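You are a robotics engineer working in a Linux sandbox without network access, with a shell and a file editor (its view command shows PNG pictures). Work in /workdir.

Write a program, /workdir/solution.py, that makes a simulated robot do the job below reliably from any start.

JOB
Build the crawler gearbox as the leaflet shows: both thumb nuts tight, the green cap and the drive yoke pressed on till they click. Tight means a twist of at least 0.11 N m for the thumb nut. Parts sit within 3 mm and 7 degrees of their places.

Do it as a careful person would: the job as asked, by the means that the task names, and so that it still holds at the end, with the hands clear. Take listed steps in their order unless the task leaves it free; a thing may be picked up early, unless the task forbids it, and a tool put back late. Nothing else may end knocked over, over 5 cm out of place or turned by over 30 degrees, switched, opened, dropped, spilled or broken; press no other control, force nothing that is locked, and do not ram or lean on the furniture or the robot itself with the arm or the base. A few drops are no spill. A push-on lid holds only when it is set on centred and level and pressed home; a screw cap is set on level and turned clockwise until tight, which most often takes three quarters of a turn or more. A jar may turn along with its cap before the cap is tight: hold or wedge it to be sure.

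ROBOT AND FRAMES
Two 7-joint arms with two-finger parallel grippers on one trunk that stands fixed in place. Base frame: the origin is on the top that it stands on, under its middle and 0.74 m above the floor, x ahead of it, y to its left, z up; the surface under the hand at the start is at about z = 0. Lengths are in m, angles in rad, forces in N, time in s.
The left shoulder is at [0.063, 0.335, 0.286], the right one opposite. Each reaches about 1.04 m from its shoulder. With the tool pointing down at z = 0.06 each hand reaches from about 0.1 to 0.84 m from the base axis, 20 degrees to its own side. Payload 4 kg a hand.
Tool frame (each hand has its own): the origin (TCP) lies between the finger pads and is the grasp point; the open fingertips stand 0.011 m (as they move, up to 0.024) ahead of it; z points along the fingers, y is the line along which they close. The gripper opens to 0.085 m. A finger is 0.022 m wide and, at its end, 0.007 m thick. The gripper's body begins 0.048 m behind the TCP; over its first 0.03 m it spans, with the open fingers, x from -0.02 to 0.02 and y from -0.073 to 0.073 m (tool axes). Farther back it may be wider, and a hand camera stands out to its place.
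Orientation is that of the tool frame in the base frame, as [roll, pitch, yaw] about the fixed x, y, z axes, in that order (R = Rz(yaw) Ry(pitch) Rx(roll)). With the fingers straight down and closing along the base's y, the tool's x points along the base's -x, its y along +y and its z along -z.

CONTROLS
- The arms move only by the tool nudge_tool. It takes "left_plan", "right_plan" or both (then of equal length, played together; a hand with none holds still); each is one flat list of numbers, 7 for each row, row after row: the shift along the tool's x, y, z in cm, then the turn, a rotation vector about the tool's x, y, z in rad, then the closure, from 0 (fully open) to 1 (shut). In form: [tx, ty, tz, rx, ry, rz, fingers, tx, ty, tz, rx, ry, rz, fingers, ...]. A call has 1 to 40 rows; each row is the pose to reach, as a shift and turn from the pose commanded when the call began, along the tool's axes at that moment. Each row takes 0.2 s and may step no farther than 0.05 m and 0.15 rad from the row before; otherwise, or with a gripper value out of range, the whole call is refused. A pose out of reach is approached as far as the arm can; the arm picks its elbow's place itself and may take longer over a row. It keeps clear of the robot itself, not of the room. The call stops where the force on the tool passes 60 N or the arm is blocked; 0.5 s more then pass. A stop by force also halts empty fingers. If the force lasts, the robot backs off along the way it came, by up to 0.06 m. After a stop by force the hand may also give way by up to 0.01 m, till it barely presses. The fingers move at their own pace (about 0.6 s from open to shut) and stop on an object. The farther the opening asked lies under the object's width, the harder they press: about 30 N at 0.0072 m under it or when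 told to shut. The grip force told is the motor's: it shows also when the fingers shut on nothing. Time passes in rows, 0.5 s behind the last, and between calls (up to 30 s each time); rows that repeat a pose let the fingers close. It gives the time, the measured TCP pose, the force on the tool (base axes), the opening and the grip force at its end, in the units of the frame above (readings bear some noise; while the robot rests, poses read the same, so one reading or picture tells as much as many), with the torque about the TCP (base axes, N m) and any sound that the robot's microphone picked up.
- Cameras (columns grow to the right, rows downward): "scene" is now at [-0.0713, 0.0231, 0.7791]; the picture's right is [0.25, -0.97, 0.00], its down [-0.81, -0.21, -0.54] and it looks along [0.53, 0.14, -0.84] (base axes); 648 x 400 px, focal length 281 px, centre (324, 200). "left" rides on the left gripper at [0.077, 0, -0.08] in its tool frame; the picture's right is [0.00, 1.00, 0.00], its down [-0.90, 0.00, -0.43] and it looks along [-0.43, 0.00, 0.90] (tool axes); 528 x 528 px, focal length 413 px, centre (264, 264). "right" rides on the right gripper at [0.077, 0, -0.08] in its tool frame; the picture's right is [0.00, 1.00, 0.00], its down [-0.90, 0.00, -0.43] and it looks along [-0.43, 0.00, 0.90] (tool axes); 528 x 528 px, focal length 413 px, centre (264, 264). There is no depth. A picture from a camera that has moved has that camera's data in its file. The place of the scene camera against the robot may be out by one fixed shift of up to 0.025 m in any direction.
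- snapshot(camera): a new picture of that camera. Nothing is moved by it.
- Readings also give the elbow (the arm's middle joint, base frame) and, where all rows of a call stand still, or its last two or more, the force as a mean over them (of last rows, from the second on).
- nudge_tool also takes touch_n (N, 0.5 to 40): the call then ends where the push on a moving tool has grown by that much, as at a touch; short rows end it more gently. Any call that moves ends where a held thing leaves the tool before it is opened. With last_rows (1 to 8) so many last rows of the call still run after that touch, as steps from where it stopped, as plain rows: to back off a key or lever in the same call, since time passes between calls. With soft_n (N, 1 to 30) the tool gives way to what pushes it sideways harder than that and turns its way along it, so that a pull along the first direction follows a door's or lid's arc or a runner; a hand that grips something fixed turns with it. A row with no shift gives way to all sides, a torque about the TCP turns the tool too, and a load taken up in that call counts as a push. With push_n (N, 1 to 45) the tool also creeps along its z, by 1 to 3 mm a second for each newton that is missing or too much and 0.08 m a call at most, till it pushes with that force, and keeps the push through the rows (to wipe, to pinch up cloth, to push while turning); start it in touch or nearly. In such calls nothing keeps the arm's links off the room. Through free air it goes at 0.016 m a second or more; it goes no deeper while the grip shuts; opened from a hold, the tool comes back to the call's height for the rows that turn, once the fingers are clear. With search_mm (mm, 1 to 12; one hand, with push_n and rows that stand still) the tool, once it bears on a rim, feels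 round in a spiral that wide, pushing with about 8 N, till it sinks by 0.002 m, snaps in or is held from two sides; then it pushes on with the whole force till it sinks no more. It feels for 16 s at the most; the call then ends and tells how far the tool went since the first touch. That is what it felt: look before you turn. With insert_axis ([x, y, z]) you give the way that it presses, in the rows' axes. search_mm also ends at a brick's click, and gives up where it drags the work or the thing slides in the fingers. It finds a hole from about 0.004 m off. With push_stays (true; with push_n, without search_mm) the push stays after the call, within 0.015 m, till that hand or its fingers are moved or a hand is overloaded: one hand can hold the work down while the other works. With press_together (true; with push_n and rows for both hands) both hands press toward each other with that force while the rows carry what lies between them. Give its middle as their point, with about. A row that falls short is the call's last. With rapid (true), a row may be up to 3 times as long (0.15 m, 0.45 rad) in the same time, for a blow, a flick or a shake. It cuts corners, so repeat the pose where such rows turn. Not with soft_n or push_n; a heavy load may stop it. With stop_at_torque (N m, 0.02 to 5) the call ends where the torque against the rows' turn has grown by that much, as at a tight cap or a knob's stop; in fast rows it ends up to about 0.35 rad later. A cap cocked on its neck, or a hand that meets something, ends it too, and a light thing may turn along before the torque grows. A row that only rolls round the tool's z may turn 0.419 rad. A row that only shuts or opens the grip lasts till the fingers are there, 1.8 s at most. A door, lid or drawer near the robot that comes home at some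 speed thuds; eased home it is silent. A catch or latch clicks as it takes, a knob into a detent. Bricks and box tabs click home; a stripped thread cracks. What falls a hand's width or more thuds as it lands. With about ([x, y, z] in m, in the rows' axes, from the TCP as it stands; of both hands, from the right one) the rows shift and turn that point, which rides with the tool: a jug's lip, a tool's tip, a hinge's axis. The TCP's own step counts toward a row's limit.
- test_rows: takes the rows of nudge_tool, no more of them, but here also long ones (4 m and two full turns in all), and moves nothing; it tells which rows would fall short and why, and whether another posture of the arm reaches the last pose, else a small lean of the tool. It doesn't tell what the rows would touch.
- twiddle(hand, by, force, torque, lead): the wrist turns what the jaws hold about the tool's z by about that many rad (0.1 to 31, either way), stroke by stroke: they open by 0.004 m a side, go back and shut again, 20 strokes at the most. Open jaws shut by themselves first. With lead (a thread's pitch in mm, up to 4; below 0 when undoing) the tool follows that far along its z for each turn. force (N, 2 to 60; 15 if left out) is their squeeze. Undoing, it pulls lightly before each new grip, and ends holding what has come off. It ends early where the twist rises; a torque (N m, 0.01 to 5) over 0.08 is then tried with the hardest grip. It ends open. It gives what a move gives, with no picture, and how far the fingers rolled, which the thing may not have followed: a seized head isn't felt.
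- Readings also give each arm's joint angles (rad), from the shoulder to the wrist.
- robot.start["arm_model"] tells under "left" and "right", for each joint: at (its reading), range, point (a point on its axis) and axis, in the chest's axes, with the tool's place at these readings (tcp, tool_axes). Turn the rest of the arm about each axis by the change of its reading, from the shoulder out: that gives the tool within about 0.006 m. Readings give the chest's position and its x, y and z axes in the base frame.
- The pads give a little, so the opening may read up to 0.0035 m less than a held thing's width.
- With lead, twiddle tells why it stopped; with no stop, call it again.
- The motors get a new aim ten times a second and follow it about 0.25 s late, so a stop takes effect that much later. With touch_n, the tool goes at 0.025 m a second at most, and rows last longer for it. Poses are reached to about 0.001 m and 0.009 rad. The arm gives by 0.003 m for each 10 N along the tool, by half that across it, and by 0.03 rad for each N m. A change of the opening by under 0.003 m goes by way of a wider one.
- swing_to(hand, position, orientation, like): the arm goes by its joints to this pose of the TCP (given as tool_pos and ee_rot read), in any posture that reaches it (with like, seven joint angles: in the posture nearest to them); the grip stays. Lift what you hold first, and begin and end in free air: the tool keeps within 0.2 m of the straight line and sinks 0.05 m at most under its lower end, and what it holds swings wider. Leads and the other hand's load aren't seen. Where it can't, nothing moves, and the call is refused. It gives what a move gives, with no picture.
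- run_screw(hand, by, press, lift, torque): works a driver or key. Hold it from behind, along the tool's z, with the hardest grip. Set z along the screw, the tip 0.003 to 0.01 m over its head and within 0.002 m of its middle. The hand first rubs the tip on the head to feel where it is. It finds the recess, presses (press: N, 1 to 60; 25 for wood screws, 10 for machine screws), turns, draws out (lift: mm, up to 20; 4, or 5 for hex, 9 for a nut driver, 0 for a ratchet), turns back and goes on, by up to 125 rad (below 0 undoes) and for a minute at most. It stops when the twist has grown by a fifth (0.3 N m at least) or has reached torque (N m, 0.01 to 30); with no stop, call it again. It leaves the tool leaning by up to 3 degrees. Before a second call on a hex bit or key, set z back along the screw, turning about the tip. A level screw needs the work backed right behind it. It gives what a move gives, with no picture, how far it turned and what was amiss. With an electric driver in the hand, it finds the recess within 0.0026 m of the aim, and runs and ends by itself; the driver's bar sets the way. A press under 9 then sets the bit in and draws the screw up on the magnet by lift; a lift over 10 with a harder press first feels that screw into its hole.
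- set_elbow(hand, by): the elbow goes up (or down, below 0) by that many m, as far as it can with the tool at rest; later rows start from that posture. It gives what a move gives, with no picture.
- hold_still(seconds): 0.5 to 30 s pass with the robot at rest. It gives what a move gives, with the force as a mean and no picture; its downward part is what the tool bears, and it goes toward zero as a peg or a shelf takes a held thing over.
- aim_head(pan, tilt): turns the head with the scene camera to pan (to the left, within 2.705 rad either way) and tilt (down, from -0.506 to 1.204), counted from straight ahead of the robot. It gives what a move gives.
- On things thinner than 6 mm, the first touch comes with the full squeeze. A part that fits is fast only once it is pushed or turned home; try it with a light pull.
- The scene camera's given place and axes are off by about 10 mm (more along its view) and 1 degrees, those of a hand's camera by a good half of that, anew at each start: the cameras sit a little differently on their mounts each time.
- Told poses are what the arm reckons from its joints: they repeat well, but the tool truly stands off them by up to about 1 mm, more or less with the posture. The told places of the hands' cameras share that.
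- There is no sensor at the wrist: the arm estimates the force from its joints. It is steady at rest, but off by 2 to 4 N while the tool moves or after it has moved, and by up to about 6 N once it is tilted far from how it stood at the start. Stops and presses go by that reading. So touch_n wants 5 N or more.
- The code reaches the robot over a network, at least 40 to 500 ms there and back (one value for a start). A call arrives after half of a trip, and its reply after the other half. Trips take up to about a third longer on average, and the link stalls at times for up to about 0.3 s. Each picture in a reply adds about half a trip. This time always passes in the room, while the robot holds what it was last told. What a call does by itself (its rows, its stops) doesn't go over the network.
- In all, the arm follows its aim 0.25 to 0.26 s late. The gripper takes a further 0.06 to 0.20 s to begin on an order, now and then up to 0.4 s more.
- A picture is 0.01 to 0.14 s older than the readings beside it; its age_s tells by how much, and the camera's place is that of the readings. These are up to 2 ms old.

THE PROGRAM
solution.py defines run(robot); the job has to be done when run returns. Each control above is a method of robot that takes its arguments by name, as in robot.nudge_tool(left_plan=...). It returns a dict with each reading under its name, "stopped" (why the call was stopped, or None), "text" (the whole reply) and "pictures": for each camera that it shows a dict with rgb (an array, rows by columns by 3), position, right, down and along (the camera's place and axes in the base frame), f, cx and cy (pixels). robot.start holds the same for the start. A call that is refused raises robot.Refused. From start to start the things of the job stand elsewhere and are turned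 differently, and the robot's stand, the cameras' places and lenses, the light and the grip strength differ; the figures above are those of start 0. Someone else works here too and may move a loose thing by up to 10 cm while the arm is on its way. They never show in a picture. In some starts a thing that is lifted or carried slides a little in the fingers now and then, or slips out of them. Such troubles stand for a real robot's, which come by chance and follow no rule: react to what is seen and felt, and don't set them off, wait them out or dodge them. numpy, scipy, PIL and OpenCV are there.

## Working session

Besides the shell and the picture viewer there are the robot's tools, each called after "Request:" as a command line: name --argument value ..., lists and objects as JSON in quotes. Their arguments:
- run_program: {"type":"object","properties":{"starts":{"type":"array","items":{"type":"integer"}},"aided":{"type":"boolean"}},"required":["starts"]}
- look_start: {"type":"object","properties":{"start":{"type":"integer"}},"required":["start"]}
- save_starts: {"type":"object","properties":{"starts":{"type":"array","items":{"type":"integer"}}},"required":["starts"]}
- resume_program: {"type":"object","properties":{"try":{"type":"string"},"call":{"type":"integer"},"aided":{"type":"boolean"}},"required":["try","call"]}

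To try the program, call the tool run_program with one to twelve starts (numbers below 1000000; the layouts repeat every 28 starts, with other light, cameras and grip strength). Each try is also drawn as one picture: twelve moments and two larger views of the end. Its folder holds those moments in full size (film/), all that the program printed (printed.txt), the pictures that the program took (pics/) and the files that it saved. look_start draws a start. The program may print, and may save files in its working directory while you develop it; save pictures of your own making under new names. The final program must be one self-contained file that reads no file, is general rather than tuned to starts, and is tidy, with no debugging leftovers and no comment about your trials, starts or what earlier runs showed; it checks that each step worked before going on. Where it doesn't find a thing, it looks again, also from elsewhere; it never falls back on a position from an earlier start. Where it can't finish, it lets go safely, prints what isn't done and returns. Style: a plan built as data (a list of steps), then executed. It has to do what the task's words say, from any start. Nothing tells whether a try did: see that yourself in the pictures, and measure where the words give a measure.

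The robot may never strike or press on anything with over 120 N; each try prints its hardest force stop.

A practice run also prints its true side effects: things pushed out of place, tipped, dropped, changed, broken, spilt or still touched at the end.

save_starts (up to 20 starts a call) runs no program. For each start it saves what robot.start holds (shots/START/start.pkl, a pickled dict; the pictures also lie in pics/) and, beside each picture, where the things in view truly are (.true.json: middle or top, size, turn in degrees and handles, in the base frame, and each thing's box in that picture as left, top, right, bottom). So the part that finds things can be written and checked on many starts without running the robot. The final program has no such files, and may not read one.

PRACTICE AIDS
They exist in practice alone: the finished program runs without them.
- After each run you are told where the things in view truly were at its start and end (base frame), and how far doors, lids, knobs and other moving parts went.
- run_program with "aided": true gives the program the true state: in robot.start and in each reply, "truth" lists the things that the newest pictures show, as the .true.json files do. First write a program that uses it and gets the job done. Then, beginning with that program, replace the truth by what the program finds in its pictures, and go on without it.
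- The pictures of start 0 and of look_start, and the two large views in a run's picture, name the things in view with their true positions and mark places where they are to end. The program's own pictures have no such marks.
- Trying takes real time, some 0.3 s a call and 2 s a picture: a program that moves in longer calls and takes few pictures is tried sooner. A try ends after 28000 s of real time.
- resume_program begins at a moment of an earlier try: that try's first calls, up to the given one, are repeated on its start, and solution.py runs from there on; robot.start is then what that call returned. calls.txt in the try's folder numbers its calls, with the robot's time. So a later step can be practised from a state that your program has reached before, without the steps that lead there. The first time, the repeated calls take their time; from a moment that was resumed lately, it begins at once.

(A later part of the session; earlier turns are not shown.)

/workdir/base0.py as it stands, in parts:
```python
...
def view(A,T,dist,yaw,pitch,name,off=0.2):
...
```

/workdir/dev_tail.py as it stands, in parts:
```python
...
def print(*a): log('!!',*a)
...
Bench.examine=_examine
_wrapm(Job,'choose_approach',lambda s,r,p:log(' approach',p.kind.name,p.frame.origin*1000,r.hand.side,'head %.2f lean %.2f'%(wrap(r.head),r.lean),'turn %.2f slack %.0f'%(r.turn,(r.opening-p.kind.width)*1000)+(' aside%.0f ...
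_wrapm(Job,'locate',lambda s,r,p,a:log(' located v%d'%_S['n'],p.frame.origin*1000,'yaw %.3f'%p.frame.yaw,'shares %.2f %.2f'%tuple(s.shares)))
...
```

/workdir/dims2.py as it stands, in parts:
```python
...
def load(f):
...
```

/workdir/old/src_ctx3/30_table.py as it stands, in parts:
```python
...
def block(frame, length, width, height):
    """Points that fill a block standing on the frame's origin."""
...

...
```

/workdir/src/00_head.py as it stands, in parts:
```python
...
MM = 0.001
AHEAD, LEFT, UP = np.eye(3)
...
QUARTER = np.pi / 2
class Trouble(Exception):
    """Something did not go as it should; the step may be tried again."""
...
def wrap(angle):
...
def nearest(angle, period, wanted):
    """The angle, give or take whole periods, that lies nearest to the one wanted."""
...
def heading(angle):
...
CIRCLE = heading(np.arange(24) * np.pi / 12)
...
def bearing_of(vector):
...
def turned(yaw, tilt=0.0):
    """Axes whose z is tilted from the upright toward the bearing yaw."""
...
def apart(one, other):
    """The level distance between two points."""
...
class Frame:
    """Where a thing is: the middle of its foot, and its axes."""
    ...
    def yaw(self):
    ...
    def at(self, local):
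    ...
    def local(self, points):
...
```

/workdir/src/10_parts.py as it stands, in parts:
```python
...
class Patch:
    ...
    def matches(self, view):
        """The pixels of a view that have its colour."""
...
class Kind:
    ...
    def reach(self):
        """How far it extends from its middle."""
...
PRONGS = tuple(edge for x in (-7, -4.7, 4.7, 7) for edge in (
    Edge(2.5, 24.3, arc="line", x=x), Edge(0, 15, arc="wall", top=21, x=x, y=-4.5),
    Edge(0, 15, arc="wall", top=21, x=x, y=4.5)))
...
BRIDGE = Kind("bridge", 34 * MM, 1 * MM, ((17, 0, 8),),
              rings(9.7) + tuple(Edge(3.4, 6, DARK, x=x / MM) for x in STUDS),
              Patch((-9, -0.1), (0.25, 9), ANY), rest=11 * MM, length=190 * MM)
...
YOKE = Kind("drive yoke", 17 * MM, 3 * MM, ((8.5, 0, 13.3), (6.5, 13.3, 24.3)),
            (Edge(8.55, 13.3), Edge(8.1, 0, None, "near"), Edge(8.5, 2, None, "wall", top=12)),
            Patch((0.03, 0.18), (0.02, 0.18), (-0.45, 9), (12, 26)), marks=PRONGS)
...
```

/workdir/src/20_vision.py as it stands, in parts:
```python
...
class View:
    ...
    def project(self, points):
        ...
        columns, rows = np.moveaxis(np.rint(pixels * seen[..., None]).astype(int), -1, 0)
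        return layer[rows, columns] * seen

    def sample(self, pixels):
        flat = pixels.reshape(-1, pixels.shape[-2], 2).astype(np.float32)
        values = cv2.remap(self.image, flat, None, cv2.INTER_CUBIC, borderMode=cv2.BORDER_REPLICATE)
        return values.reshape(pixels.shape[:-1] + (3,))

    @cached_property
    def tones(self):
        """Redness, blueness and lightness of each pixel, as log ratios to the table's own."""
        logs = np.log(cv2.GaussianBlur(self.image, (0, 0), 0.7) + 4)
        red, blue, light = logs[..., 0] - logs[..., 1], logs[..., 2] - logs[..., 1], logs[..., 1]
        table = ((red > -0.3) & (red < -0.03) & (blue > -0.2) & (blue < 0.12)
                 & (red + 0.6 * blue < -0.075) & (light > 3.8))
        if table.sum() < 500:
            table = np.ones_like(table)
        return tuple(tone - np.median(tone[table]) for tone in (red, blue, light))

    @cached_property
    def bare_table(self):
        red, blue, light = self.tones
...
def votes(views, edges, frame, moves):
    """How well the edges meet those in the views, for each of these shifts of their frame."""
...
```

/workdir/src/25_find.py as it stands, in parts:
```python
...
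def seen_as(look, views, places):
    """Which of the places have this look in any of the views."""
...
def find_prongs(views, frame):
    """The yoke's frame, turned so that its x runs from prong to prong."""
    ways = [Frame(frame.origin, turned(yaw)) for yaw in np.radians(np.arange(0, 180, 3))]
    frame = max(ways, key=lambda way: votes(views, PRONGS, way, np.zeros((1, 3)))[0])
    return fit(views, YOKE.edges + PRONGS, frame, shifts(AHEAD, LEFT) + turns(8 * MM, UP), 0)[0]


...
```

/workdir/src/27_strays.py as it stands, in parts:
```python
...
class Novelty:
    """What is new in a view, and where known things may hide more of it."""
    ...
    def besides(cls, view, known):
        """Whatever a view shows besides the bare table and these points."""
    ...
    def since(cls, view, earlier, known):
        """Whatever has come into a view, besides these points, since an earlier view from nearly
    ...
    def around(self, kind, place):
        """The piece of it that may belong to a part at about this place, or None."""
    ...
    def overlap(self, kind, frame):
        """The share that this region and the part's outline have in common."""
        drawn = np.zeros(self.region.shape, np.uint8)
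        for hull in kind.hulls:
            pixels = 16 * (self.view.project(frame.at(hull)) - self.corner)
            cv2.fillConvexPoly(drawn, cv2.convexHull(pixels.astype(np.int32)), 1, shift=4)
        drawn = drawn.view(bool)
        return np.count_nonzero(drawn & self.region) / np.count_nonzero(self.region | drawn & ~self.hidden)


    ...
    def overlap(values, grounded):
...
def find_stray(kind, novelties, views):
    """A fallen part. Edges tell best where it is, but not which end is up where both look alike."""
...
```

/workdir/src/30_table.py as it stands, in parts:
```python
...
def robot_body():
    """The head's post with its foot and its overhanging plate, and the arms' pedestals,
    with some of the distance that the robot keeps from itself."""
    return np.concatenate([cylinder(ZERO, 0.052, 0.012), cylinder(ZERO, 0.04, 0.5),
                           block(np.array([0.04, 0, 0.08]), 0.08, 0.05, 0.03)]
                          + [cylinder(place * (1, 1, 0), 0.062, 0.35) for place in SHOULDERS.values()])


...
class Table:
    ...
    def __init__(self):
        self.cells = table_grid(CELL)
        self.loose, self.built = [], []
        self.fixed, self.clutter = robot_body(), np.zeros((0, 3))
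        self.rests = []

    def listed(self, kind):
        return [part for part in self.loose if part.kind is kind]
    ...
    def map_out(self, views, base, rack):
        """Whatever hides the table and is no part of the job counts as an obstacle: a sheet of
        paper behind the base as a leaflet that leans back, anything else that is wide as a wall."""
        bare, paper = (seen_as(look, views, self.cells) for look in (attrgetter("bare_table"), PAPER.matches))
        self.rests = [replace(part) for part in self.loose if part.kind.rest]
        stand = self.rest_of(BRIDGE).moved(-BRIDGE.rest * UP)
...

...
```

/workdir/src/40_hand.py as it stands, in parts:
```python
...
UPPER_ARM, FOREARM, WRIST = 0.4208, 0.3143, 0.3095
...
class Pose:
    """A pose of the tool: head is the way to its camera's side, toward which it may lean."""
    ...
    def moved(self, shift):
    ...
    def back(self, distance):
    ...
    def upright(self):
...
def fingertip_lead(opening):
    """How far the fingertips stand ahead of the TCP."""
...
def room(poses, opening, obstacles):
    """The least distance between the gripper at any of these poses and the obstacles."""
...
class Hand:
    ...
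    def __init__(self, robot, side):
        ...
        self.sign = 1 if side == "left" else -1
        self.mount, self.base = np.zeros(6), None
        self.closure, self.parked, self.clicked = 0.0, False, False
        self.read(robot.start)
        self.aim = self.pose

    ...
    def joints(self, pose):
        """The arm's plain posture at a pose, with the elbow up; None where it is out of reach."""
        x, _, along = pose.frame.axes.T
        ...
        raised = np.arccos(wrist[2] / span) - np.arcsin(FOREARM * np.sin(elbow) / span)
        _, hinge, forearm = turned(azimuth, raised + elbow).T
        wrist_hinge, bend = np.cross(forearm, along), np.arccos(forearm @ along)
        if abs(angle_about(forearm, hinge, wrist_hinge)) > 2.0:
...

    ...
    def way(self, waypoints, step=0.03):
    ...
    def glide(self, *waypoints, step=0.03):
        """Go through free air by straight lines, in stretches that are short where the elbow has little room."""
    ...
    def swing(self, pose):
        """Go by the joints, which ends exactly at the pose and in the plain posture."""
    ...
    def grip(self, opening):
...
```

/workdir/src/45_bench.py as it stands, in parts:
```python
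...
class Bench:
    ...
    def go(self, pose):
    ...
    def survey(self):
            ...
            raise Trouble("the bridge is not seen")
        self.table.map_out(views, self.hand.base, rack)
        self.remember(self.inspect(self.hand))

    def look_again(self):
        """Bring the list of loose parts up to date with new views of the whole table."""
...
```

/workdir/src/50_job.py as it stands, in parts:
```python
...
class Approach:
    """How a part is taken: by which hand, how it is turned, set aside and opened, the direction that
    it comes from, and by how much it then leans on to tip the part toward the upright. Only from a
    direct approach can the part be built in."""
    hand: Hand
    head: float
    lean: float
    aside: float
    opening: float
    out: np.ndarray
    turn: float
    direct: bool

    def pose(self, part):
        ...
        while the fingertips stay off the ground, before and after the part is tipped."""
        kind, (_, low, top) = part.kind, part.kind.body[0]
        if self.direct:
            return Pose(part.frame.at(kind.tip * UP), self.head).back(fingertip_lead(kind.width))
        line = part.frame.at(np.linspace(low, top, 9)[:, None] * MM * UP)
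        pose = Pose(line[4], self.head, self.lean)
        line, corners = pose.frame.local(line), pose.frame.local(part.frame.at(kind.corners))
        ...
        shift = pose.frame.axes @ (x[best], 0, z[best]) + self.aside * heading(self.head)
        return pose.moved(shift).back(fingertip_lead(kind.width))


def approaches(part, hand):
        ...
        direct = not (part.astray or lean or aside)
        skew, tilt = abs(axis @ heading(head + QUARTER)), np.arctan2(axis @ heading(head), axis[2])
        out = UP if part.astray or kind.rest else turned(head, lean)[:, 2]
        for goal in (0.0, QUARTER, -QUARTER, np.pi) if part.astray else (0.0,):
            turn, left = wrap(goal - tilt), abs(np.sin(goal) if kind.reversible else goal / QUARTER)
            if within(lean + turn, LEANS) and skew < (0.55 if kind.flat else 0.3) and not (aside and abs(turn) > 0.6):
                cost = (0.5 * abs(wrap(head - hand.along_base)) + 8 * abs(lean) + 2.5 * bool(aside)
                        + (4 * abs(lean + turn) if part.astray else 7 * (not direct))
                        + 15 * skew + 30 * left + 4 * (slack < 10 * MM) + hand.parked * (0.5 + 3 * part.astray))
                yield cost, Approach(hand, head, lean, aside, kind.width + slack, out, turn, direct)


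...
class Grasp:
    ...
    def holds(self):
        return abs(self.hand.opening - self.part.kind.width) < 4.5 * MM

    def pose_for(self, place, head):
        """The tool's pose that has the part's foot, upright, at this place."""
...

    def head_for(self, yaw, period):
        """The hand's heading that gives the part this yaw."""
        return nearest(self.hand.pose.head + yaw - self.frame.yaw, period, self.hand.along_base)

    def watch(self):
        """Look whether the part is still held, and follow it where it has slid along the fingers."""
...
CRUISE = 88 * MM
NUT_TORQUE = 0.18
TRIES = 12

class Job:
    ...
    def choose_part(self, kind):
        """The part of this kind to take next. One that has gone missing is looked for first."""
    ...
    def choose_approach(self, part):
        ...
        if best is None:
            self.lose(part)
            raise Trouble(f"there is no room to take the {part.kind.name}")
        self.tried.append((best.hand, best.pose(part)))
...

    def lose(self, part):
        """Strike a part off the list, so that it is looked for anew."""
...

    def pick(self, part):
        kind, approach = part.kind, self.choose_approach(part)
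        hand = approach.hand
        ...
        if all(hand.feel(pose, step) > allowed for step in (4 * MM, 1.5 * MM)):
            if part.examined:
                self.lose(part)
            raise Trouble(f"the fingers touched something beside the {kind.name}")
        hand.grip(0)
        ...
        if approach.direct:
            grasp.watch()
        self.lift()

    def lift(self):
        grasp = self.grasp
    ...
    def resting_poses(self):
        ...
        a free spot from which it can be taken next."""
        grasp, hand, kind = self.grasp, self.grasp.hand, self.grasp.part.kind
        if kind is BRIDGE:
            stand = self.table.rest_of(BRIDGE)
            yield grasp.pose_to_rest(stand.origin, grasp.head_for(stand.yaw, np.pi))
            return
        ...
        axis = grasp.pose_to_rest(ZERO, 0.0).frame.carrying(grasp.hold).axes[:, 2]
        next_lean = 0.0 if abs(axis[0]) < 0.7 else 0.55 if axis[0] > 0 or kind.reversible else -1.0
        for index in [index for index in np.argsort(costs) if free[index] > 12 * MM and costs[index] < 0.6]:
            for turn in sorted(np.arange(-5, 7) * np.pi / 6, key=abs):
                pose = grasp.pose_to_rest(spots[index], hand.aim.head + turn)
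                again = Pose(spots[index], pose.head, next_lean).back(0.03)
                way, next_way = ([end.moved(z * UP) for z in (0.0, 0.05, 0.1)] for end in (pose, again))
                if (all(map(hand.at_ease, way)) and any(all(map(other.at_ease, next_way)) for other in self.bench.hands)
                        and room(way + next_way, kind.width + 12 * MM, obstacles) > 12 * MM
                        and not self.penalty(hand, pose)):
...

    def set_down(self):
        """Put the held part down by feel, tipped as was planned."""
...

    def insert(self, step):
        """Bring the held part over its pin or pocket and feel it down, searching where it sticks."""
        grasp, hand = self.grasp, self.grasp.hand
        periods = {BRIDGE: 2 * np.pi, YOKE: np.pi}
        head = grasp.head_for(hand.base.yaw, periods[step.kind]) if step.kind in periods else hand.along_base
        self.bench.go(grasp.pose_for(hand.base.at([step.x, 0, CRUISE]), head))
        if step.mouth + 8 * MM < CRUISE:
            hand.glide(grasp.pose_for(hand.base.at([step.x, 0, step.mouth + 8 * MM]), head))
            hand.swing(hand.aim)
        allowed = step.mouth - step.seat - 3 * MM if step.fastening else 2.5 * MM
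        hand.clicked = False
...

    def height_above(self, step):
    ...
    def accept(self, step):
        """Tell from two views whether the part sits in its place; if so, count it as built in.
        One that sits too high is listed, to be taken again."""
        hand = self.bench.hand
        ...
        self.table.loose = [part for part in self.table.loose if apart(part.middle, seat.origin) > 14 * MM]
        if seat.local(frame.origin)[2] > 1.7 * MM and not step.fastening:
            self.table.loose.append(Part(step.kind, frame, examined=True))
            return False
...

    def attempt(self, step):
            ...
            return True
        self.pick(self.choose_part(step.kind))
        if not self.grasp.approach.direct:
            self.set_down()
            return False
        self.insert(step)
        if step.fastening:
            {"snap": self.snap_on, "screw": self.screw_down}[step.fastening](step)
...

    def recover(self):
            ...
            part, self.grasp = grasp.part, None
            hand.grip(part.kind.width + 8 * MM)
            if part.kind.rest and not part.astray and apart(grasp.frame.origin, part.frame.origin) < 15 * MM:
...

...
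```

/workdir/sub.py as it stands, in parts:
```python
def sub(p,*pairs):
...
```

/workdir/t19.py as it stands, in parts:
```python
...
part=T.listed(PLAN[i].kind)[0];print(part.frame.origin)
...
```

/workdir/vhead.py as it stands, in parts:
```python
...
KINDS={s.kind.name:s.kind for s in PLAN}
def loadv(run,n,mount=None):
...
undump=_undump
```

```bash
cd /workdir; cat sub.py; cat vhead.py; cat t23.py; cat t29.py; cat exv.py; cp -r src old/src_ctx6
```

```text
def sub(p,*pairs):
    p='/workdir/src/'+p;s=open(p).read()
    for a,b in zip(pairs[::2],pairs[1::2]):
        assert a in s,(p,a);s=s.replace(a,b)
    open(p,'w').write(s)
import glob,pickle,json,sys
for _f in sorted(glob.glob('/workdir/src/[0-8]*.py')): exec(compile(open(_f).read(),_f,'exec'))
from dataclasses import replace
np.set_printoptions(precision=2,suppress=True,linewidth=160)
def draw(V,edges,F,half=None,size=380,dots=True):
    c=V.project(F.at(np.mean([[e.x,e.y,e.z] for e in edges],0)*MM));half=half or int(max(e.radius+abs(e.x) for e in edges)*MM*1.5*413/np.linalg.norm(V.eye-F.origin)+18);k=size/(2*half)
    M=np.array([[k,0,size/2-k*c[0]],[0,k,size/2-k*c[1]]]);im=cv2.warpAffine(V.rgb,M,(size,size),flags=cv2.INTER_CUBIC)
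    im=np.clip(255*(im/255.)**0.75,0,255).astype(np.uint8)
    for e in edges if dots else ():
        p=trace(e,F.local(V.eye))[0];p=p[:,p.shape[1]//2]
        for u in V.project(F.at(p)): cv2.circle(im,tuple(np.rint((u-c)*k+size/2).astype(int).tolist()),1 if size>250 else 0,(0,255,255),-1)
    return np.ascontiguousarray(im[::-1,::-1])
def sheet(ims,cols,f='/tmp/m.png'):
    ims=list(ims);ims+=[ims[0]*0]*(-len(ims)%cols);cv2.imwrite(f,np.vstack([np.hstack(ims[i:i+cols]) for i in range(0,len(ims),cols)])[...,::-1])
def label(im,t): cv2.putText(im,t,(3,13),0,0.42,(255,255,0),1,cv2.LINE_AA);return im
KINDS={s.kind.name:s.kind for s in PLAN}
def loadv(run,n,mount=None):
    d=pickle.load(open(glob.glob(f'/workdir/runs/{run}/v{n:03d}_*')[0],'rb'));V=View(d['pic'],d['mount'] if mount is None else mount)
    V.tool=Frame(*d['tool']);V.mount=d['mount'];V.base=d['base'] and Frame(*d['base']);V.side=d['side'];V.opening=d['opening'];V.held=d['held'] and (KINDS[d['held'][0]],Frame(*d['held'][1:]));return V

exec(open("/workdir/pk_state.py").read())
undump=_undump
from exv import *
import time
ims=[]
for a in sys.argv[1:]:
    r,n=a.split(':');d=exload(r,int(n));k=d['kind'];t=time.time()
    P=[p for p in places_of(k,d['changes'])];V=d['changes'][0].view
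    P=[p for p in P if any(apart(c.view.project(p),c.view.project(d['place']))<12 for c in d['changes'])]
    if P: d['place']=P[0]
    N=[x for x in (x.around(k,d['place']) for x in d['close']+d['changes']*d['same']) if x]
    p=find_stray(k,N,d['views'])
    print(a,k.name,d['place']*1000,len(d['views']),len(N),p and '%s t%.2f a%d ov%s sh%.2f'%(p.middle*1000,np.arccos(min(1,p.frame.axes[2,2])),p.astray,np.array([x.overlap(k,p.frame) for x in N]),fit(d['views'],k.edges,p.frame,shifts(AHEAD,LEFT),0)[1]),'%.1fs'%(time.time()-t))
    L=(d['close']+d['changes'])[:5];ims+=[label(tile(x,k,d['place'],p),a[-7:] if not i else '') for i,x in enumerate(L)]+[np.zeros((150,150,3),np.uint8)]*(5-len(L))
sheet(ims,5)
# offline: choose_approach + set-down search for the part of an examine dump
from vhead import *
import time
for a in sys.argv[1:]:
    run,n=a.split(':');d=undump(f'runs/{run}/ex{int(n):03d}.pkl');step=glob.glob(f'runs/{run}/v{int(n):03d}_*')[0][-6:-4]
    job,i,calls,_=undump(f'runs/{run}/state{step}.pkl');T=job.table;T.fixed=np.concatenate([T.fixed,job.bench.hand.base.at(block(ZERO,.216,.083,.008))]);job.tried=[];part=d['part'];t=time.time()
    old=min(T.listed(part.kind),key=lambda p:apart(p.middle,job.bench.hand.base.origin));T.loose.remove(old);T.loose.append(part)
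    print(a,part.kind.name,part.middle*1000,[len(job.bench.vantages(h,part.middle)) for h in job.bench.hands],end=' ')
    for k in range(3):
        try: ap=job.choose_approach(part)
        except Trouble as e: print(e);break
        pose=ap.pose(part);print('|',ap.hand.side,'h%.2f l%.2f t%.2f a%.0f'%(wrap(ap.head),ap.lean,ap.turn,ap.aside*1000),'room %.1f'%(room([pose],ap.opening,T.obstacles(part))*1000),'slack %.0f'%((ap.opening-part.kind.width)*1000),end=' ')
    print('%.1fs'%(time.time()-t))
from vhead import *
def exload(run,n):
    d=undump(f'/workdir/runs/{run}/ex{n:03d}.pkl');d['views']=[loadv(run,i) for i in range(d['first'],d['last']+1)]
    d['changes']=[Novelty.since(c.view,e,d.get('el',np.zeros((1,3)))) for c,e in zip(d['changes'],d['earlier'])];d['close']=[Novelty.besides(v,d['points']) for v in d['views']];return d
def tile(N,kind,place,part,size=150,half=None):
    V=N.view;c=V.project(part.middle if part else place);half=half or (kind.reach*1.6+.004)*V.focal/np.linalg.norm(V.eye-place);k=size/(2*half)
    M=np.array([[k,0,size/2-k*c[0]],[0,k,size/2-k*c[1]]]);im=cv2.warpAffine(V.rgb,M,(size,size),flags=cv2.INTER_CUBIC);im=np.clip(255*(im/255.)**0.7,0,255).astype(np.uint8)
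    for m,col in ((N.hidden,(0,0,0)),(N.region,(255,0,255))):
        cv2.drawContours(im,cv2.findContours((cv2.warpAffine(m.astype(np.float32),M,(size,size))>.5).astype(np.uint8),cv2.RETR_LIST,cv2.CHAIN_APPROX_NONE)[0],-1,col,1)
    if part:
        for h in kind.hulls: cv2.polylines(im,[cv2.convexHull(((V.project(part.frame.at(h))-c)*k+size/2).astype(np.int32))],True,(0,255,255),1)
        cv2.circle(im,tuple(((V.project(part.frame.at(kind.height*UP))-c)*k+size/2).astype(int).tolist()),3,(255,255,0),-1)
    return im
if __name__=='__main__':
    ims=[]
    for a in sys.argv[1:]:
        r,n=a.split(':');d=exload(r,int(n));L=(d['close']+d['changes'])[:5]
        ims+=[label(tile(N,d['kind'],d['place'],d['part']),a[-7:] if not i else '') for i,N in enumerate(L)]+[np.zeros((150,150,3),np.uint8)]*(5-len(L))
    sheet(ims,5)
```

```bash
cd /workdir; cat > /tmp/e1.py <<'EOF'
from sub import sub
# silhouette helper
sub('20_vision.py','''    def sample(self, pixels):''','''    def silhouette(self, hulls, shape=None, corner=0):
        """The pixels that these convex bodies cover, in the picture or in a window of it."""
        drawn = np.zeros(shape or self.rgb.shape[:2], np.uint8)
        for hull in hulls:
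            pixels = 16 * (self.project(hull) - corner)
            cv2.fillConvexPoly(drawn, cv2.convexHull(pixels.astype(np.int32)), 1, shift=4)
        return drawn.view(bool)

    def sample(self, pixels):''',
'''    @cached_property
    def bare_table(self):''','''    @cached_property
    def roughness(self):
        return np.sqrt(np.hypot(*np.gradient(self.image[..., 1])))

    @cached_property
    def bare_table(self):''')
sub('27_strays.py','''        drawn = np.zeros(self.region.shape, np.uint8)
        for hull in kind.hulls:
            pixels = 16 * (self.view.project(frame.at(hull)) - self.corner)
            cv2.fillConvexPoly(drawn, cv2.convexHull(pixels.astype(np.int32)), 1, shift=4)
        drawn = drawn.view(bool)
''','''        drawn = self.view.silhouette(map(frame.at, kind.hulls), self.region.shape, self.corner)
''')
sub('25_find.py','''    """The yoke's frame, turned so that its x runs from prong to prong."""
    ways = [Frame(frame.origin, turned(yaw)) for yaw in np.radians(np.arange(0, 180, 3))]
    frame = max(ways, key=lambda way: votes(views, PRONGS, way, np.zeros((1, 3)))[0])
''','''    """The yoke's frame, turned so that its x runs from prong to prong: the prongs' edges show,
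    and its top is smooth wherever they do not hide it."""
    top, prong = 7.2 * MM * CIRCLE + 13.3 * MM * UP, block(np.array([5.85, 0, 13.3]) * MM, 3.5 * MM, 10.2 * MM, 11.2 * MM)

    def roughness(view, way):
        clear = view.silhouette([way.at(top)]) & ~view.silhouette([way.at(prong), way.at(prong * (-1, 1, 1))])
        return view.roughness[clear].mean() if clear.any() else 9.0

    def merit(way):
        return votes(views, PRONGS, way, np.zeros((1, 3)))[0] / sum(roughness(view, way) for view in views) ** 2

    frame = max((Frame(frame.origin, turned(yaw)) for yaw in np.radians(np.arange(0, 180, 3))), key=merit)
''')
# pedestal
sub('30_table.py','0.062, 0.35)','0.057, 0.35)')
EOF
python3 /tmp/e1.py
cat > t33.py <<'EOF'
from t32 import *
for run,A,F,B,G in cases:
    a=find_prongs(A,F);b=find_prongs(B,G)
    s=lambda x:(np.degrees(x)+90)%180-90
    print(run,'table %.1f seated %.1f'%(s(a.yaw-F.yaw),s(b.yaw-G.yaw)), 'single',[round(s(find_prongs([v],G).yaw-G.yaw),1) for v in B])
EOF
python3 t33.py; cat t31.py | head -20
```

```text
022_start10 table -0.1 seated -1.8 single [np.float64(0.1), np.float64(-2.8)]
022_start4 table -0.7 seated -0.2 single [np.float64(-1.4), np.float64(0.3)]
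022_start5 table -0.2 seated 0.3 single [np.float64(-0.2), np.float64(2.1)]
022_start8 table 0.2 seated -0.0 single [np.float64(1.2), np.float64(-0.8)]
024_start29 table -0.0 seated -0.4 single [np.float64(-1.2), np.float64(1.1)]
024_start33 table -0.1 seated 1.2 single [np.float64(0.3), np.float64(1.8)]
024_start35 table 0.0 seated -1.3 single [np.float64(-1.2), np.float64(0.8)]
025_start39 table 0.7 seated 1.3 single [np.float64(-1.3), np.float64(2.7)]
026_start28 table -0.2 seated 1.1 single [np.float64(1.9), np.float64(0.8)]
026_start30 table 0.0 seated -1.2 single [np.float64(-2.4), np.float64(-0.2)]
026_start32 table -0.0 seated -0.4 single [np.float64(-6.7), np.float64(0.5)]
026_start37 table 36.8 seated 35.8 single [np.float64(38.4), np.float64(34.6)]
026_start40 table 0.0 seated -2.2 single [np.float64(-4.1), np.float64(-1.3)]
026_start41 table -86.9 seated -87.0 single [np.float64(-86.9), np.float64(-88.1)]
from vhead import *
ims=[]
for run in sys.argv[1:]:
    ns=sorted(int(f.split('/v')[-1][:3]) for f in glob.glob(f'runs/{run}/v*_18.pkl'))
    L=open(f'runs/{run}/log.txt').read().split('STEP 18')[1].split('STEP 19')[0];m=re.findall(r'located v(\d+) \[(.*?)\] yaw (\S+)',L)[-1]
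    n=int(m[0]);F=Frame(np.array(m[1].split(),float)*MM,turned(float(m[2])))
    row=[label(draw(loadv(run,k),PRONGS,F,size=210),run[-2:]+' v%d'%k) for k in (n-1,n)]
    for k in (n+1,n+2):
        V=loadv(run,k);row.append(draw(V,PRONGS,V.tool.carrying(V.held[1]),size=210))
    for k in ns[-2:]:
        V=loadv(run,k);row.append(draw(V,PRONGS,Frame(V.base.at([OUTPUT,0,.054]),V.base.axes),size=210))
    ims+=row
sheet(ims,6)
```

```bash
cd /workdir; cat > /tmp/e2.py <<'EOF'
from sub import sub
sub('50_job.py',
# approach
'''    """How a part is taken: by which hand, how it is turned, set aside and opened, the direction that
    it comes from, and by how much it then leans on to tip the part toward the upright. Only from a
    direct approach can the part be built in."""
    hand: Hand
    head: float
    lean: float
    aside: float
    opening: float
    out: np.ndarray
    turn: float
    direct: bool
''','''    """How a part is taken: by which hand, how it is turned and set aside, what width the fingers meet
    and how far they open, the direction that it comes from, and by how much it then leans on to tip
    the part toward the upright. Only from a direct approach can the part be built in; an endwise
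    one takes a lying part by its ends, to bring it into the open."""
    hand: Hand
    head: float
    lean: float
    aside: float
    width: float
    opening: float
    out: np.ndarray
    turn: float
    direct: bool
    endwise: bool
''',
'''        kind, (_, low, top) = part.kind, part.kind.body[0]
        if self.direct:
            return Pose(part.frame.at(kind.tip * UP), self.head).back(fingertip_lead(kind.width))
        line = part.frame.at(np.linspace(low, top, 9)[:, None] * MM * UP)
''','''        kind = part.kind
        if self.direct:
            return Pose(part.frame.at(kind.tip * UP), self.head).back(fingertip_lead(self.width))
        low, top = (0, kind.height / MM) if self.endwise else kind.body[0][1:]
        line = part.frame.at(np.linspace(low, top, 9)[:, None] * MM * UP)
''',
'''        return pose.moved(shift).back(fingertip_lead(kind.width))
''','''        return pose.moved(shift).back(fingertip_lead(self.width))
''',
'''        skew, tilt = abs(axis @ heading(head + QUARTER)), np.arctan2(axis @ heading(head), axis[2])
        out = UP if part.astray or kind.rest else turned(head, lean)[:, 2]
        for goal in (0.0, QUARTER, -QUARTER, np.pi) if part.astray else (0.0,):
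            turn, left = wrap(goal - tilt), abs(np.sin(goal) if kind.reversible else goal / QUARTER)
            if within''','''        skew, tilt = abs(axis @ heading(head + QUARTER)), np.arctan2(axis @ heading(head), axis[2])
        out = UP if part.astray or kind.rest else turned(head, lean)[:, 2]
        width, endwise = kind.width, skew > 0.95
        tippings = [(wrap(goal - tilt), abs(np.sin(goal) if kind.reversible else goal / QUARTER))
                    for goal in ((0.0, QUARTER, -QUARTER, np.pi) if part.astray else (0.0,))]
        if endwise:
            width, skew, tippings = kind.height, np.hypot(axis @ heading(head), axis[2]), [(0.0, 1.1)]
        for turn, left in tippings:
            if within''',
'''Approach(hand, head, lean, aside, kind.width + slack, out, turn, direct)''',
'''Approach(hand, head, lean, aside, width, width + slack, out, turn, direct, endwise)''',
'''        return abs(self.hand.opening - self.part.kind.width) < 4.5 * MM''','''        return abs(self.hand.opening - self.approach.width) < 4.5 * MM''',
'TRIES = 12','TRIES = 20',
'''            if part.examined:
                self.lose(part)
            raise Trouble(f"the fingers touched''','''            self.lose(part)
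            raise Trouble(f"the fingers touched''',
'''    def pick(self, part):
''','''    def take(self, part):
''',
'''            grasp.watch()
        self.lift()

    def lift''','''            grasp.watch()

    def lift''',
'''        next_lean = 0.0 if abs(axis[0]) < 0.7 else 0.55 if axis[0] > 0 or kind.reversible else -1.0
''','''        next_turn = bearing_of(axis) * grasp.approach.endwise
        next_lean = 0.0 if abs(axis[2]) > 0.7 else 0.55 if axis[0] > -0.7 or kind.reversible else -1.0
''',
'''Pose(spots[index], pose.head, next_lean)''','''Pose(spots[index], pose.head + next_turn, next_lean)''',
'''room(way + next_way, kind.width + 12 * MM, obstacles) > 12 * MM''','''room(way + next_way, max(kind.width, hand.opening) + 12 * MM, obstacles) > 12 * MM''',
# insertion
'''    def insert(self, step):
        """Bring the held part over its pin or pocket and feel it down, searching where it sticks."""
        grasp, hand = self.grasp, self.grasp.hand
        periods = {BRIDGE: 2 * np.pi, YOKE: np.pi}
        head = grasp.head_for(hand.base.yaw, periods[step.kind]) if step.kind in periods else hand.along_base
        self.bench.go(grasp.pose_for(hand.base.at([step.x, 0, CRUISE]), head))
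        if step.mouth + 8 * MM < CRUISE:
            hand.glide(grasp.pose_for(hand.base.at([step.x, 0, step.mouth + 8 * MM]), head))
            hand.swing(hand.aim)
        allowed''','''    def bring(self, step):
        """Carry the held part over its pin or pocket. One that may be fast there already is not
        pulled off again, but only turned as it should be."""
        grasp, hand = self.grasp, self.grasp.hand
        period = {BRIDGE: 2 * np.pi, YOKE: np.pi}.get(step.kind)
        over_pin = apart(hand.base.local(grasp.frame.origin), (step.x, 0)) < 3 * MM
        if step.fastening and over_pin and step.seat + self.height_above(step) < step.mouth - 3 * MM:
            if period:
                hand.glide(replace(hand.aim, head=grasp.head_for(hand.base.yaw, period, hand.aim.head)))
            return
        self.lift()
        head = grasp.head_for(hand.base.yaw, period, hand.along_base) if period else hand.along_base
        self.bench.go(grasp.pose_for(hand.base.at([step.x, 0, CRUISE]), head))
        if step.mouth + 8 * MM < CRUISE:
            hand.glide(grasp.pose_for(hand.base.at([step.x, 0, step.mouth + 8 * MM]), head))
            hand.swing(hand.aim)

    def insert(self, step):
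        """Feel the held part down onto its seat, searching where it sticks."""
        grasp, hand = self.grasp, self.grasp.hand
        allowed''',
'''    def head_for(self, yaw, period):
        """The hand's heading that gives the part this yaw."""
        return nearest(self.hand.pose.head + yaw - self.frame.yaw, period, self.hand.along_base)''',
'''    def head_for(self, yaw, period, wanted):
        """The hand's heading, nearest to the one wanted, that gives the part this yaw."""
        return nearest(self.hand.pose.head + yaw - self.frame.yaw, period, wanted)''',
'''grasp.head_for(stand.yaw, np.pi))''','''grasp.head_for(stand.yaw, np.pi, hand.along_base))''',
'''        self.pick(self.choose_part(step.kind))
        if not self.grasp.approach.direct:
            self.set_down()
            return False
        self.insert(step)
''','''        self.take(self.choose_part(step.kind))
        if not self.grasp.approach.direct:
            self.set_down()
            return False
        self.bring(step)
        self.insert(step)
''',
'''        grasp, hand, kind = self.grasp, self.grasp.hand, self.grasp.part.kind
        obstacles = self.table.obstacles()
        for pose in itertools.chain(''','''        grasp, hand, kind = self.grasp, self.grasp.hand, self.grasp.part.kind
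        self.lift()
        obstacles = self.table.obstacles()
        for pose in itertools.chain(''',
'''            self.lift()
            self.set_down()
            return''','''            self.set_down()
            return''',
'''            hand.grip(part.kind.width + 8 * MM)''','''            hand.grip(grasp.approach.width + 8 * MM)''',
'''        One that sits too high is listed, to be taken again."""''','''        One that sits too high or is wrongly turned is listed, to be taken again."""''',
'''        if seat.local(frame.origin)[2] > 1.7 * MM and not step.fastening:
''','''        frame = find_prongs(views, frame) if step.kind is YOKE else frame
        too_high = seat.local(frame.origin)[2] > 1.7 * MM and not step.fastening
        if too_high or abs(np.sin(frame.yaw - seat.yaw)) > 0.07:
''',
)
sub('40_hand.py',
'''        self.mount, self.base = np.zeros(6), None
''','''        self.mount, self.base, self.elbow_limit = np.zeros(6), None, 35 * MM
''',
'''        _, hinge, forearm = turned(azimuth, raised + elbow).T
''','''        if self.sign * UPPER_ARM * np.sin(raised) * np.sin(azimuth) > self.elbow_limit:
            return None
        _, hinge, forearm = turned(azimuth, raised + elbow).T
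''',
'''        """The arm's plain posture at a pose, with the elbow up; None where it is out of reach."""''',
'''        """The arm's plain posture at a pose, with the elbow up. None where the pose is out of reach,
        or would take the elbow farther outside the shoulder than its limit."""''')
sub('30_table.py',
'''        self.rests = []

''','''        self.rests, self.edges = [], None

''',
'''        self.rests = [replace(part)''','''        self.edges = self.cells[0, bare.sum(axis=0) > 10, 1][[0, -1]]
        self.rests = [replace(part)''')
sub('45_bench.py',
'''        self.table.map_out(views, self.hand.base, rack)
''','''        self.table.map_out(views, self.hand.base, rack)
        for hand in self.hands:
            hand.elbow_limit = max(hand.elbow_limit, max(hand.sign * (self.table.edges - hand.shoulder[1])) - 0.07)
''')
EOF
python3 /tmp/e2.py; cat t19.py | head -30; ls runs | tail -15
```

```text
from vhead import *
run=sys.argv[1];job,i,calls,n=undump(f'runs/{run}/state{int(sys.argv[2]):02d}.pkl')
T=job.table
im=np.full((900,1200,3),255,np.uint8)
def px(p): return np.stack([600-p[:,1]*1000,750-p[:,0]*1000],1).astype(int)
for P,col in ((T.fixed,None),(T.clutter,(0,0,255))):
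    P=P[np.argsort(P[:,2])]
    for u,z in zip(px(P),P[:,2]): cv2.circle(im,tuple(u.tolist()),2,col or (int(min(255,z*900)),int(200-min(200,z*900)),0),-1)
for p in T.loose+T.built:
    for u in px(p.outline): cv2.circle(im,tuple(u.tolist()),1,(255,0,255),-1)
cv2.imwrite('/tmp/m.png',cv2.resize(im[...,::-1],None,fx=.7,fy=.7,interpolation=cv2.INTER_AREA))
part=T.listed(PLAN[i].kind)[0];print(part.frame.origin)
ob=T.obstacles(without=part)
for hand in job.bench.hands:
  for cost,a in approaches(part,hand):
    if a.lean or a.opening-part.kind.width<.01: continue
    pose=a.pose(part);above=pose.moved(.1*a.out);way=[pose]+hand.line(pose,above,.012);J=[hand.joints(s) for s in way]
    if None in J: continue
    print(hand.side,'%.2f'%wrap(a.head),'spare %.1f'%(room(way,a.opening,ob)*1000),hand.gets_to(above,a.opening,ob),end=' | ')
025_start39
025_start40
025_start41
026_start28
026_start30
026_start31
026_start32
026_start33
026_start34
026_start36
026_start37
026_start38
026_start40
026_start41
027_start1
```

```bash
cd /workdir; cat > t34.py <<'EOF'
from vhead import *
for run in sorted(glob.glob('runs/02[46]_start*')):
    try: job,i,calls,n=undump(f'{run}/state00.pkl')
    except Exception as e: print(run,e);continue
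    views=[v for h in job.bench.hands for v in job.bench.overviews[h][1]];T=job.table
    bare=seen_as(attrgetter('bare_table'),views,T.cells)
    ys=T.cells[0,:,1];cnt=bare.sum(0)
    print(run,int(run.split('start')[1])%28,ys[cnt>10][[0,-1]],cnt[ys>0.39][::3])
EOF
python3 t34.py
```

```text
runs/024_start29 1 [-0.6  0.6] [116 121 128 130 132 138 141 143 144 145 127 112 103  96]
runs/024_start30 [Errno 2] No such file or directory: 'runs/024_start30/state00.pkl'
runs/024_start31 3 [-0.6   0.54] [118 122 129 134 141 139 143 147 151 153  93   0   0   0]
runs/024_start32 4 [-0.6   0.59] [103 121 129 133 138 140 142 147 152 153 138 124 105  99]
runs/024_start33 5 [-0.6   0.44] [114 119 124 129   1   1   0   0   0   0   3   0   0   0]
runs/024_start34 6 [-0.6   0.49] [116 122 131 134 141 138 141   0   0   0   0   0   0   0]
runs/024_start35 7 [-0.6   0.49] [118 132 137 146 149 140 144   0   0   0   0   5   0   0]
runs/024_start37 9 [-0.6   0.49] [113 119 124 129 132 135 137   0   0   0   0   0   0   0]
runs/024_start39 11 [-0.6   0.54] [116 123 128 137 140 149 143 144 144 129 122   0   0   0]
runs/024_start41 13 [-0.6   0.49] [111 119 124 125 125 130 132   0   0   0   0   0   0   1]
runs/026_start28 0 [-0.6   0.54] [114 118 124 131 136 133 131 132 133 126 120   0   0   0]
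runs/026_start30 2 [-0.6   0.49] [113 118 122 130 131 134 139   0   0   0   0   0   0   0]
runs/026_start31 3 [-0.6   0.54] [117 123 130 133 140 140 142 146 151 154 139   0   0   0]
runs/026_start32 4 [-0.6   0.59] [105 119 127 132 139 140 142 146 150 153 140 127 107  98]
runs/026_start33 5 [-0.6   0.44] [113 118 123 128   1   0   0   0   0   0   6   0   0   0]
runs/026_start34 6 [-0.6   0.49] [114 123 128 134 139 138 141   0   0   0   0   0   0   0]
runs/026_start36 8 [-0.6   0.54] [119 125 133 140 147 152 156 144 144 133 121   0   0   0]
runs/026_start37 9 [-0.6   0.49] [113 118 124 128 131 134 136   0   0   0   0   0   0   0]
runs/026_start38 10 [-0.6   0.44] [116 122 127 133   0   1   0   0   0   0   0   0   0   0]
runs/026_start40 12 [-0.6   0.54] [117 125 132 139 149 152 156 140 140 138  33   0   0   0]
runs/026_start41 13 [-0.6   0.49] [111 118 123 124 126 131 133   0   0   0   0   0   0   0]
```

```bash
cd /workdir; sed -i 's/bare.sum(axis=0) > 10, 1/bare.sum(axis=0) > 40, 1/' src/30_table.py; python3 t29.py 026_start34:43 026_start33:79 026_start38:70; python3 t23.py 026_start31:122 026_start38:63 026_start36:169 026_start36:242; ls runs/02[346]_*/ex*.pkl | wc -l
```

```text
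026_start31:122 bearing [209.08  79.05  12.  ] 3 1 None 0.1s
026_start38:63 short shaft [283.31 -86.79  22.  ] 3 3 [289.73 -91.68  28.89] t1.57 a1 ov[0.99 0.49 0.44] sh0.27 0.3s
026_start36:169 drive yoke [199.52  51.11  12.  ] 3 4 None 0.5s
026_start36:242 drive yoke [212.84  43.74  26.  ] 3 4 [204.35  46.1    9.56] t0.60 a1 ov[0.64 0.58 0.58 0.62] sh0.35 0.5s
296Traceback (most recent call last):
  File "/workdir/t29.py", line 8, in <module>
    print(a,part.kind.name,part.middle*1000,[len(job.bench.vantages(h,part.middle)) for h in job.bench.hands],end=' ')
                                                 ~~~~~~~~~~~~~~~~~~^^^^^^^^^^^^^^^
  File "/workdir/src/45_bench.py", line 112, in vantages
    return list(filter(None, (first_of(filter(free, poses)) for poses in sides)))
  File "/workdir/src/45_bench.py", line 112, in <genexpr>
    return list(filter(None, (first_of(filter(free, poses)) for poses in sides)))
                              ~~~~~~~~^^^^^^^^^^^^^^^^^^^^^
  File "/workdir/src/00_head.py", line 36, in first_of
    return next(filter(None, items), None)
  File "/workdir/src/45_bench.py", line 106, in free
    return (hand.at_ease(pose) and room([pose], FULL_OPENING, obstacles) > 12 * MM
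            ~~~~~~~~~~~~^^^^^^
  File "/workdir/src/40_hand.py", line 131, in at_ease
    posture = self.joints(pose)
  File "/workdir/src/40_hand.py", line 118, in joints
    if self.sign * UPPER_ARM * np.sin(raised) * np.sin(azimuth) > self.elbow_limit:
                                                                  ^^^^^^^^^^^^^^^^
AttributeError: 'Hand' object has no attribute 'elbow_limit'. Did you mean: 'elbow_drift'?
```

```bash
cd /workdir; echo "Hand.elbow_limit=0.035" >> vhead.py; sed -i 's/ap.opening-part.kind.width/ap.opening-ap.width/; s/ap.aside\*1000),/ap.aside*1000),"END"*ap.endwise,/' t29.py; sed -i "s/(r.opening-p.kind.width)\*1000)/(r.opening-r.width)*1000)+' END'*int(r.endwise)/" dev_tail.py; sed -i 's/"END"\*ap.endwise/"END"*int(ap.endwise)/' t29.py; python3 t29.py 026_start34:43 026_start33:79 026_start38:70
```

```text
026_start34:43 bearing [119.75 -13.36  11.  ] [3, 3] | right h-0.05 l0.00 t0.00 a5 END room 2.6 slack 12 | left h-0.05 l0.00 t0.00 a5 END room 2.6 slack 12 | right h3.09 l-0.30 t0.00 a-5 END room 2.8 slack 12 7.5s
026_start33:79 small gear [ 317.82 -427.92   10.7 ] [1, 3] | left h-1.53 l-0.30 t0.00 a-5 END room 11.0 slack 12 | right h1.61 l0.25 t0.00 a5 END room 10.8 slack 12 | left h1.61 l0.45 t0.00 a5 END room 11.6 slack 12 1.6s
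026_start38:70 short shaft [333.11 -70.26   4.  ] [3, 3] there is no room to take the short shaft
5.0s
```

View /tmp/m.png

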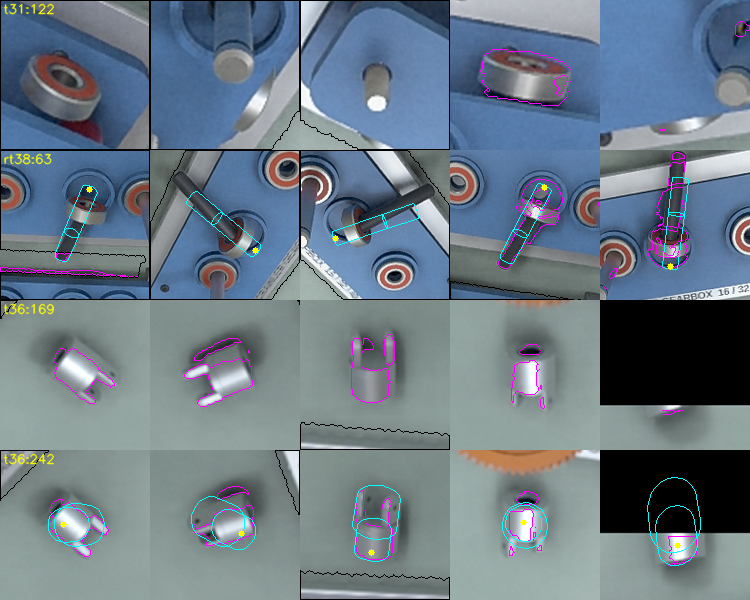

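```bash
cd /workdir; cat > t35.py <<'EOF'
import glob,re,collections,numpy as np
S=collections.defaultdict(list)
for f in glob.glob('runs/02[3-6]_*/log.txt'):
    kind=None
    for l in open(f):
        if m:=re.match(r' approach (.*?) \[',l): kind=m[1]
        if m:=re.search(r'located v(\d+).*shares (\S+) (\S+)',l): S[kind].append(((float(m[2])+float(m[3]))/2,min(float(m[2]),float(m[3])),f.split('/')[1][1:3]+':'+f.split('/')[1][9:]+':'+m[1]))
for k,v in S.items():
    v.sort();print(k,len(v),'med %.2f'%np.median([x[0] for x in v]),' '.join('%.2f/%.2f(%s)'%x for x in v[:5]))
EOF
python3 t35.py; grep -n -i -A12 "STEP 4 " runs/026_start38/log.txt | cut -c1-170 | head -30
```

```text
bearing 186 med 1.00 0.93/0.89(25:32:28) 0.93/0.89(23:9:28) 0.94/0.88(24:32:28) 0.95/0.93(26:31:160) 0.95/0.94(26:36:131)
long shaft 35 med 0.72 0.28/0.25(23:1:172) 0.65/0.49(23:9:65) 0.65/0.62(26:40:47) 0.67/0.67(25:40:47) 0.69/0.56(24:31:46)
short shaft 28 med 0.72 0.66/0.51(23:9:71) 0.67/0.52(24:31:52) 0.67/0.53(26:31:64) 0.68/0.52(26:37:52) 0.68/0.53(25:37:52)
output shaft 27 med 0.74 0.66/0.61(25:40:60) 0.67/0.62(24:35:78) 0.70/0.57(23:9:80) 0.71/0.68(26:33:58) 0.72/0.51(26:32:58)
small gear 32 med 0.80 0.71/0.51(26:41:64) 0.71/0.59(24:33:64) 0.75/0.67(23:9:86) 0.76/0.55(24:41:64) 0.76/0.59(25:33:76)
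idler gear 29 med 0.98 0.89/0.85(26:31:82) 0.90/0.85(25:32:73) 0.90/0.87(24:32:72) 0.91/0.89(26:36:91) 0.91/0.83(25:40:72)
large gear 32 med 0.62 0.54/0.40(26:30:97) 0.54/0.42(25:37:76) 0.55/0.41(24:41:78) 0.56/0.56(25:34:80) 0.56/0.48(26:37:75)
spacer 56 med 0.83 0.77/0.76(24:33:94) 0.78/0.76(25:33:106) 0.79/0.76(24:33:92) 0.79/0.76(26:37:99) 0.79/0.77(23:9:138)
bridge 30 med 0.64 0.55/0.50(24:31:112) 0.55/0.53(24:31:182) 0.55/0.53(24:31:192) 0.56/0.53(24:31:152) 0.56/0.56(24:31:94)
thumb nut 31 med 0.97 0.51/0.37(24:37:244) 0.91/0.83(26:36:151) 0.92/0.87(24:33:167) 0.92/0.87(24:37:154) 0.93/0.87(26:37:147)
spur gear 14 med 0.92 0.82/0.76(26:36:157) 0.84/0.81(24:35:181) 0.86/0.85(25:39:144) 0.90/0.88(26:37:155) 0.91/0.84(26:32:171)
drive yoke 16 med 0.81 0.47/0.44(26:36:182) 0.53/0.34(26:36:235) 0.59/0.55(26:36:184) 0.68/0.64(26:30:163) 0.73/0.57(24:35:195)
green cap 11 med 0.85 0.76/0.69(24:33:185) 0.77/0.75(26:37:168) 0.82/0.65(25:39:184) 0.84/0.70(26:30:171) 0.85/0.73(25:39:157)
45:STEP 4 short shaft call 403
46- approach short shaft [436.  -25.8   6. ] left head -1.57 lean 0.00 turn 0.00 slack 12 call 403
47- located v55 [433.6 -25.3   6. ] yaw 0.000 shares 0.63 0.82
48- watch v56 slide 0.00 w7.9
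49-  DROP short shaft [275.8 -85.8  31. ]
50-!! short shaft: the left hand did not get there: test
51- check v58 dz -0.1 share 0.31 False col 0.30
52- seek short shaft [276.  -85.9  53.6] v58
53- examined v63 [283.3 -86.8  22. ] [289.7 -91.7  28.9] tilt 1.57 yaw 2.86 astray 1
54- approach short shaft [311.3 -98.   28.9] left head -0.29 lean 0.45 turn -1.57 slack 12 call 470
55-!! short shaft: the fingers did not close on the short shaft
56- check v65 dz -1.9 share 0.37 False col 0.12
57- seek short shaft [289.7 -91.7  28.9] v65
```

```bash
cd /workdir; cat > t36.py <<'EOF'
# regression of find_stray over all ex dumps: python3 t36.py out.json
from vhead import *
from multiprocessing import Pool
def exload2(run,n):
    d=undump(f'/workdir/runs/{run}/ex{n:03d}.pkl');d['views']=[loadv(run,i) for i in range(d['first'],d['last']+1)]
    d['changes']=[Novelty.since(c.view,e,d.get('el',np.zeros((1,3)))) for c,e in zip(d['changes'],d['earlier'])]
    P=d['points'].astype(float);k=d['kind']=KINDS[d['kind'].name]
    if NEW and d['views'] and k is not BRIDGE:
        L=d['views'][0].base.local(P);step=int(glob.glob(f'runs/{run}/v{n:03d}_*')[0][-6:-4]);stud=np.hypot(np.abs(L[:,0])-.0825,L[:,1])<.0045
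        plate=(np.abs(L[:,0])<.097)&(np.abs(L[:,1])<.032)&(L[:,2]<.0212)&~stud
        if step>11: plate|=(np.abs(L[:,0])<.097)&(np.abs(L[:,1])<.019)&(L[:,2]<.0485)&(L[:,2]>.039)&~stud
        try:
            job=undump(f'runs/{run}/state{step:02d}.pkl')[0];built=[p.outline for p in job.table.built if p.kind.name!='bridge']
        except Exception: built=[]
        P=np.concatenate([P[~plate]]+built)
    d['close']=[Novelty.besides(v,P) for v in d['views']]
    if NEW and k is not BRIDGE: d['close']=[replace(c,region=c.region&~BRIDGE.patch.matches(c.view)) for c in d['close']]
    return d
NEW=hasattr(Table,'plain') or 'new' in sys.argv
def one(f):
    run=f.split('/')[1];n=int(f[-7:-4])
    try: d=exload2(run,n)
    except Exception as e: return None
    k=d['kind'];N=[x for x in (x.around(k,d['place']) for x in d['close']+d['changes']*d['same']) if x]
    p=find_stray(k,N,d['views'])
    return f'{run}:{n}',k.name,p and (list(p.middle*1000),list(p.frame.axes[:,2]),bool(p.astray),float(np.mean([x.overlap(k,p.frame) for x in N])))
if __name__=='__main__':
    with Pool(8) as P: R=[r for r in P.map(one,sorted(glob.glob('runs/02[46]_*/ex*.pkl'))) if r]
    json.dump(R,open(sys.argv[1],'w'));print(len(R),sum(r[2] is not None for r in R))
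EOF
cat > t37.py <<'EOF'
import json,sys,numpy as np
A,B=(json.load(open(f)) for f in sys.argv[1:3]);B={b[0]:b for b in B}
s=lambda p:p and '%s z%.2f a%d ov%.2f'%(np.round(p[0]).astype(int),p[1][2],p[2],p[3])
for n,k,p in A:
    q=B[n][2]
    if (p is None)!=(q is None) or p and (np.linalg.norm(np.subtract(p[0],q[0]))>2.5 or abs(np.dot(p[1],q[1]))<0.96 or p[2]!=q[2] or k in('drive yoke','green cap','thumb nut','long shaft','output shaft') and np.dot(p[1],q[1])<0): print(n.replace('_start','_'),k,'|',s(p),'|',s(q))
EOF
nproc; time python3 t36.py /tmp/old.json; python3 t36.py /tmp/a.json new; python3 t37.py /tmp/old.json /tmp/a.json
```

```text
2
162 88
162 83
024_39:94 spacer | [291  65 109] z0.70 a1 ov0.65 | None
024_39:102 spacer | [290  65 108] z0.70 a1 ov0.67 | None
024_39:110 spacer | [291  63 110] z0.70 a1 ov0.63 | None
024_39:126 spacer | [290  64 109] z0.70 a1 ov0.66 | None
024_39:134 spacer | [292  63 112] z0.70 a1 ov0.61 | None
024_39:142 spacer | [291  64 110] z0.70 a1 ov0.63 | None
024_39:150 spacer | [291  64 110] z0.74 a1 ov0.67 | None
026_31:122 bearing | None | [206  73  28] z0.00 a1 ov0.92
026_31:142 bearing | None | [205  73  29] z0.00 a1 ov0.89
026_38:63 short shaft | [290 -92  29] z0.00 a1 ov0.64 | [292 -91  36] z-0.42 a1 ov0.61
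real	0m42.452s
user	1m19.297s
sys	0m4.435s
```

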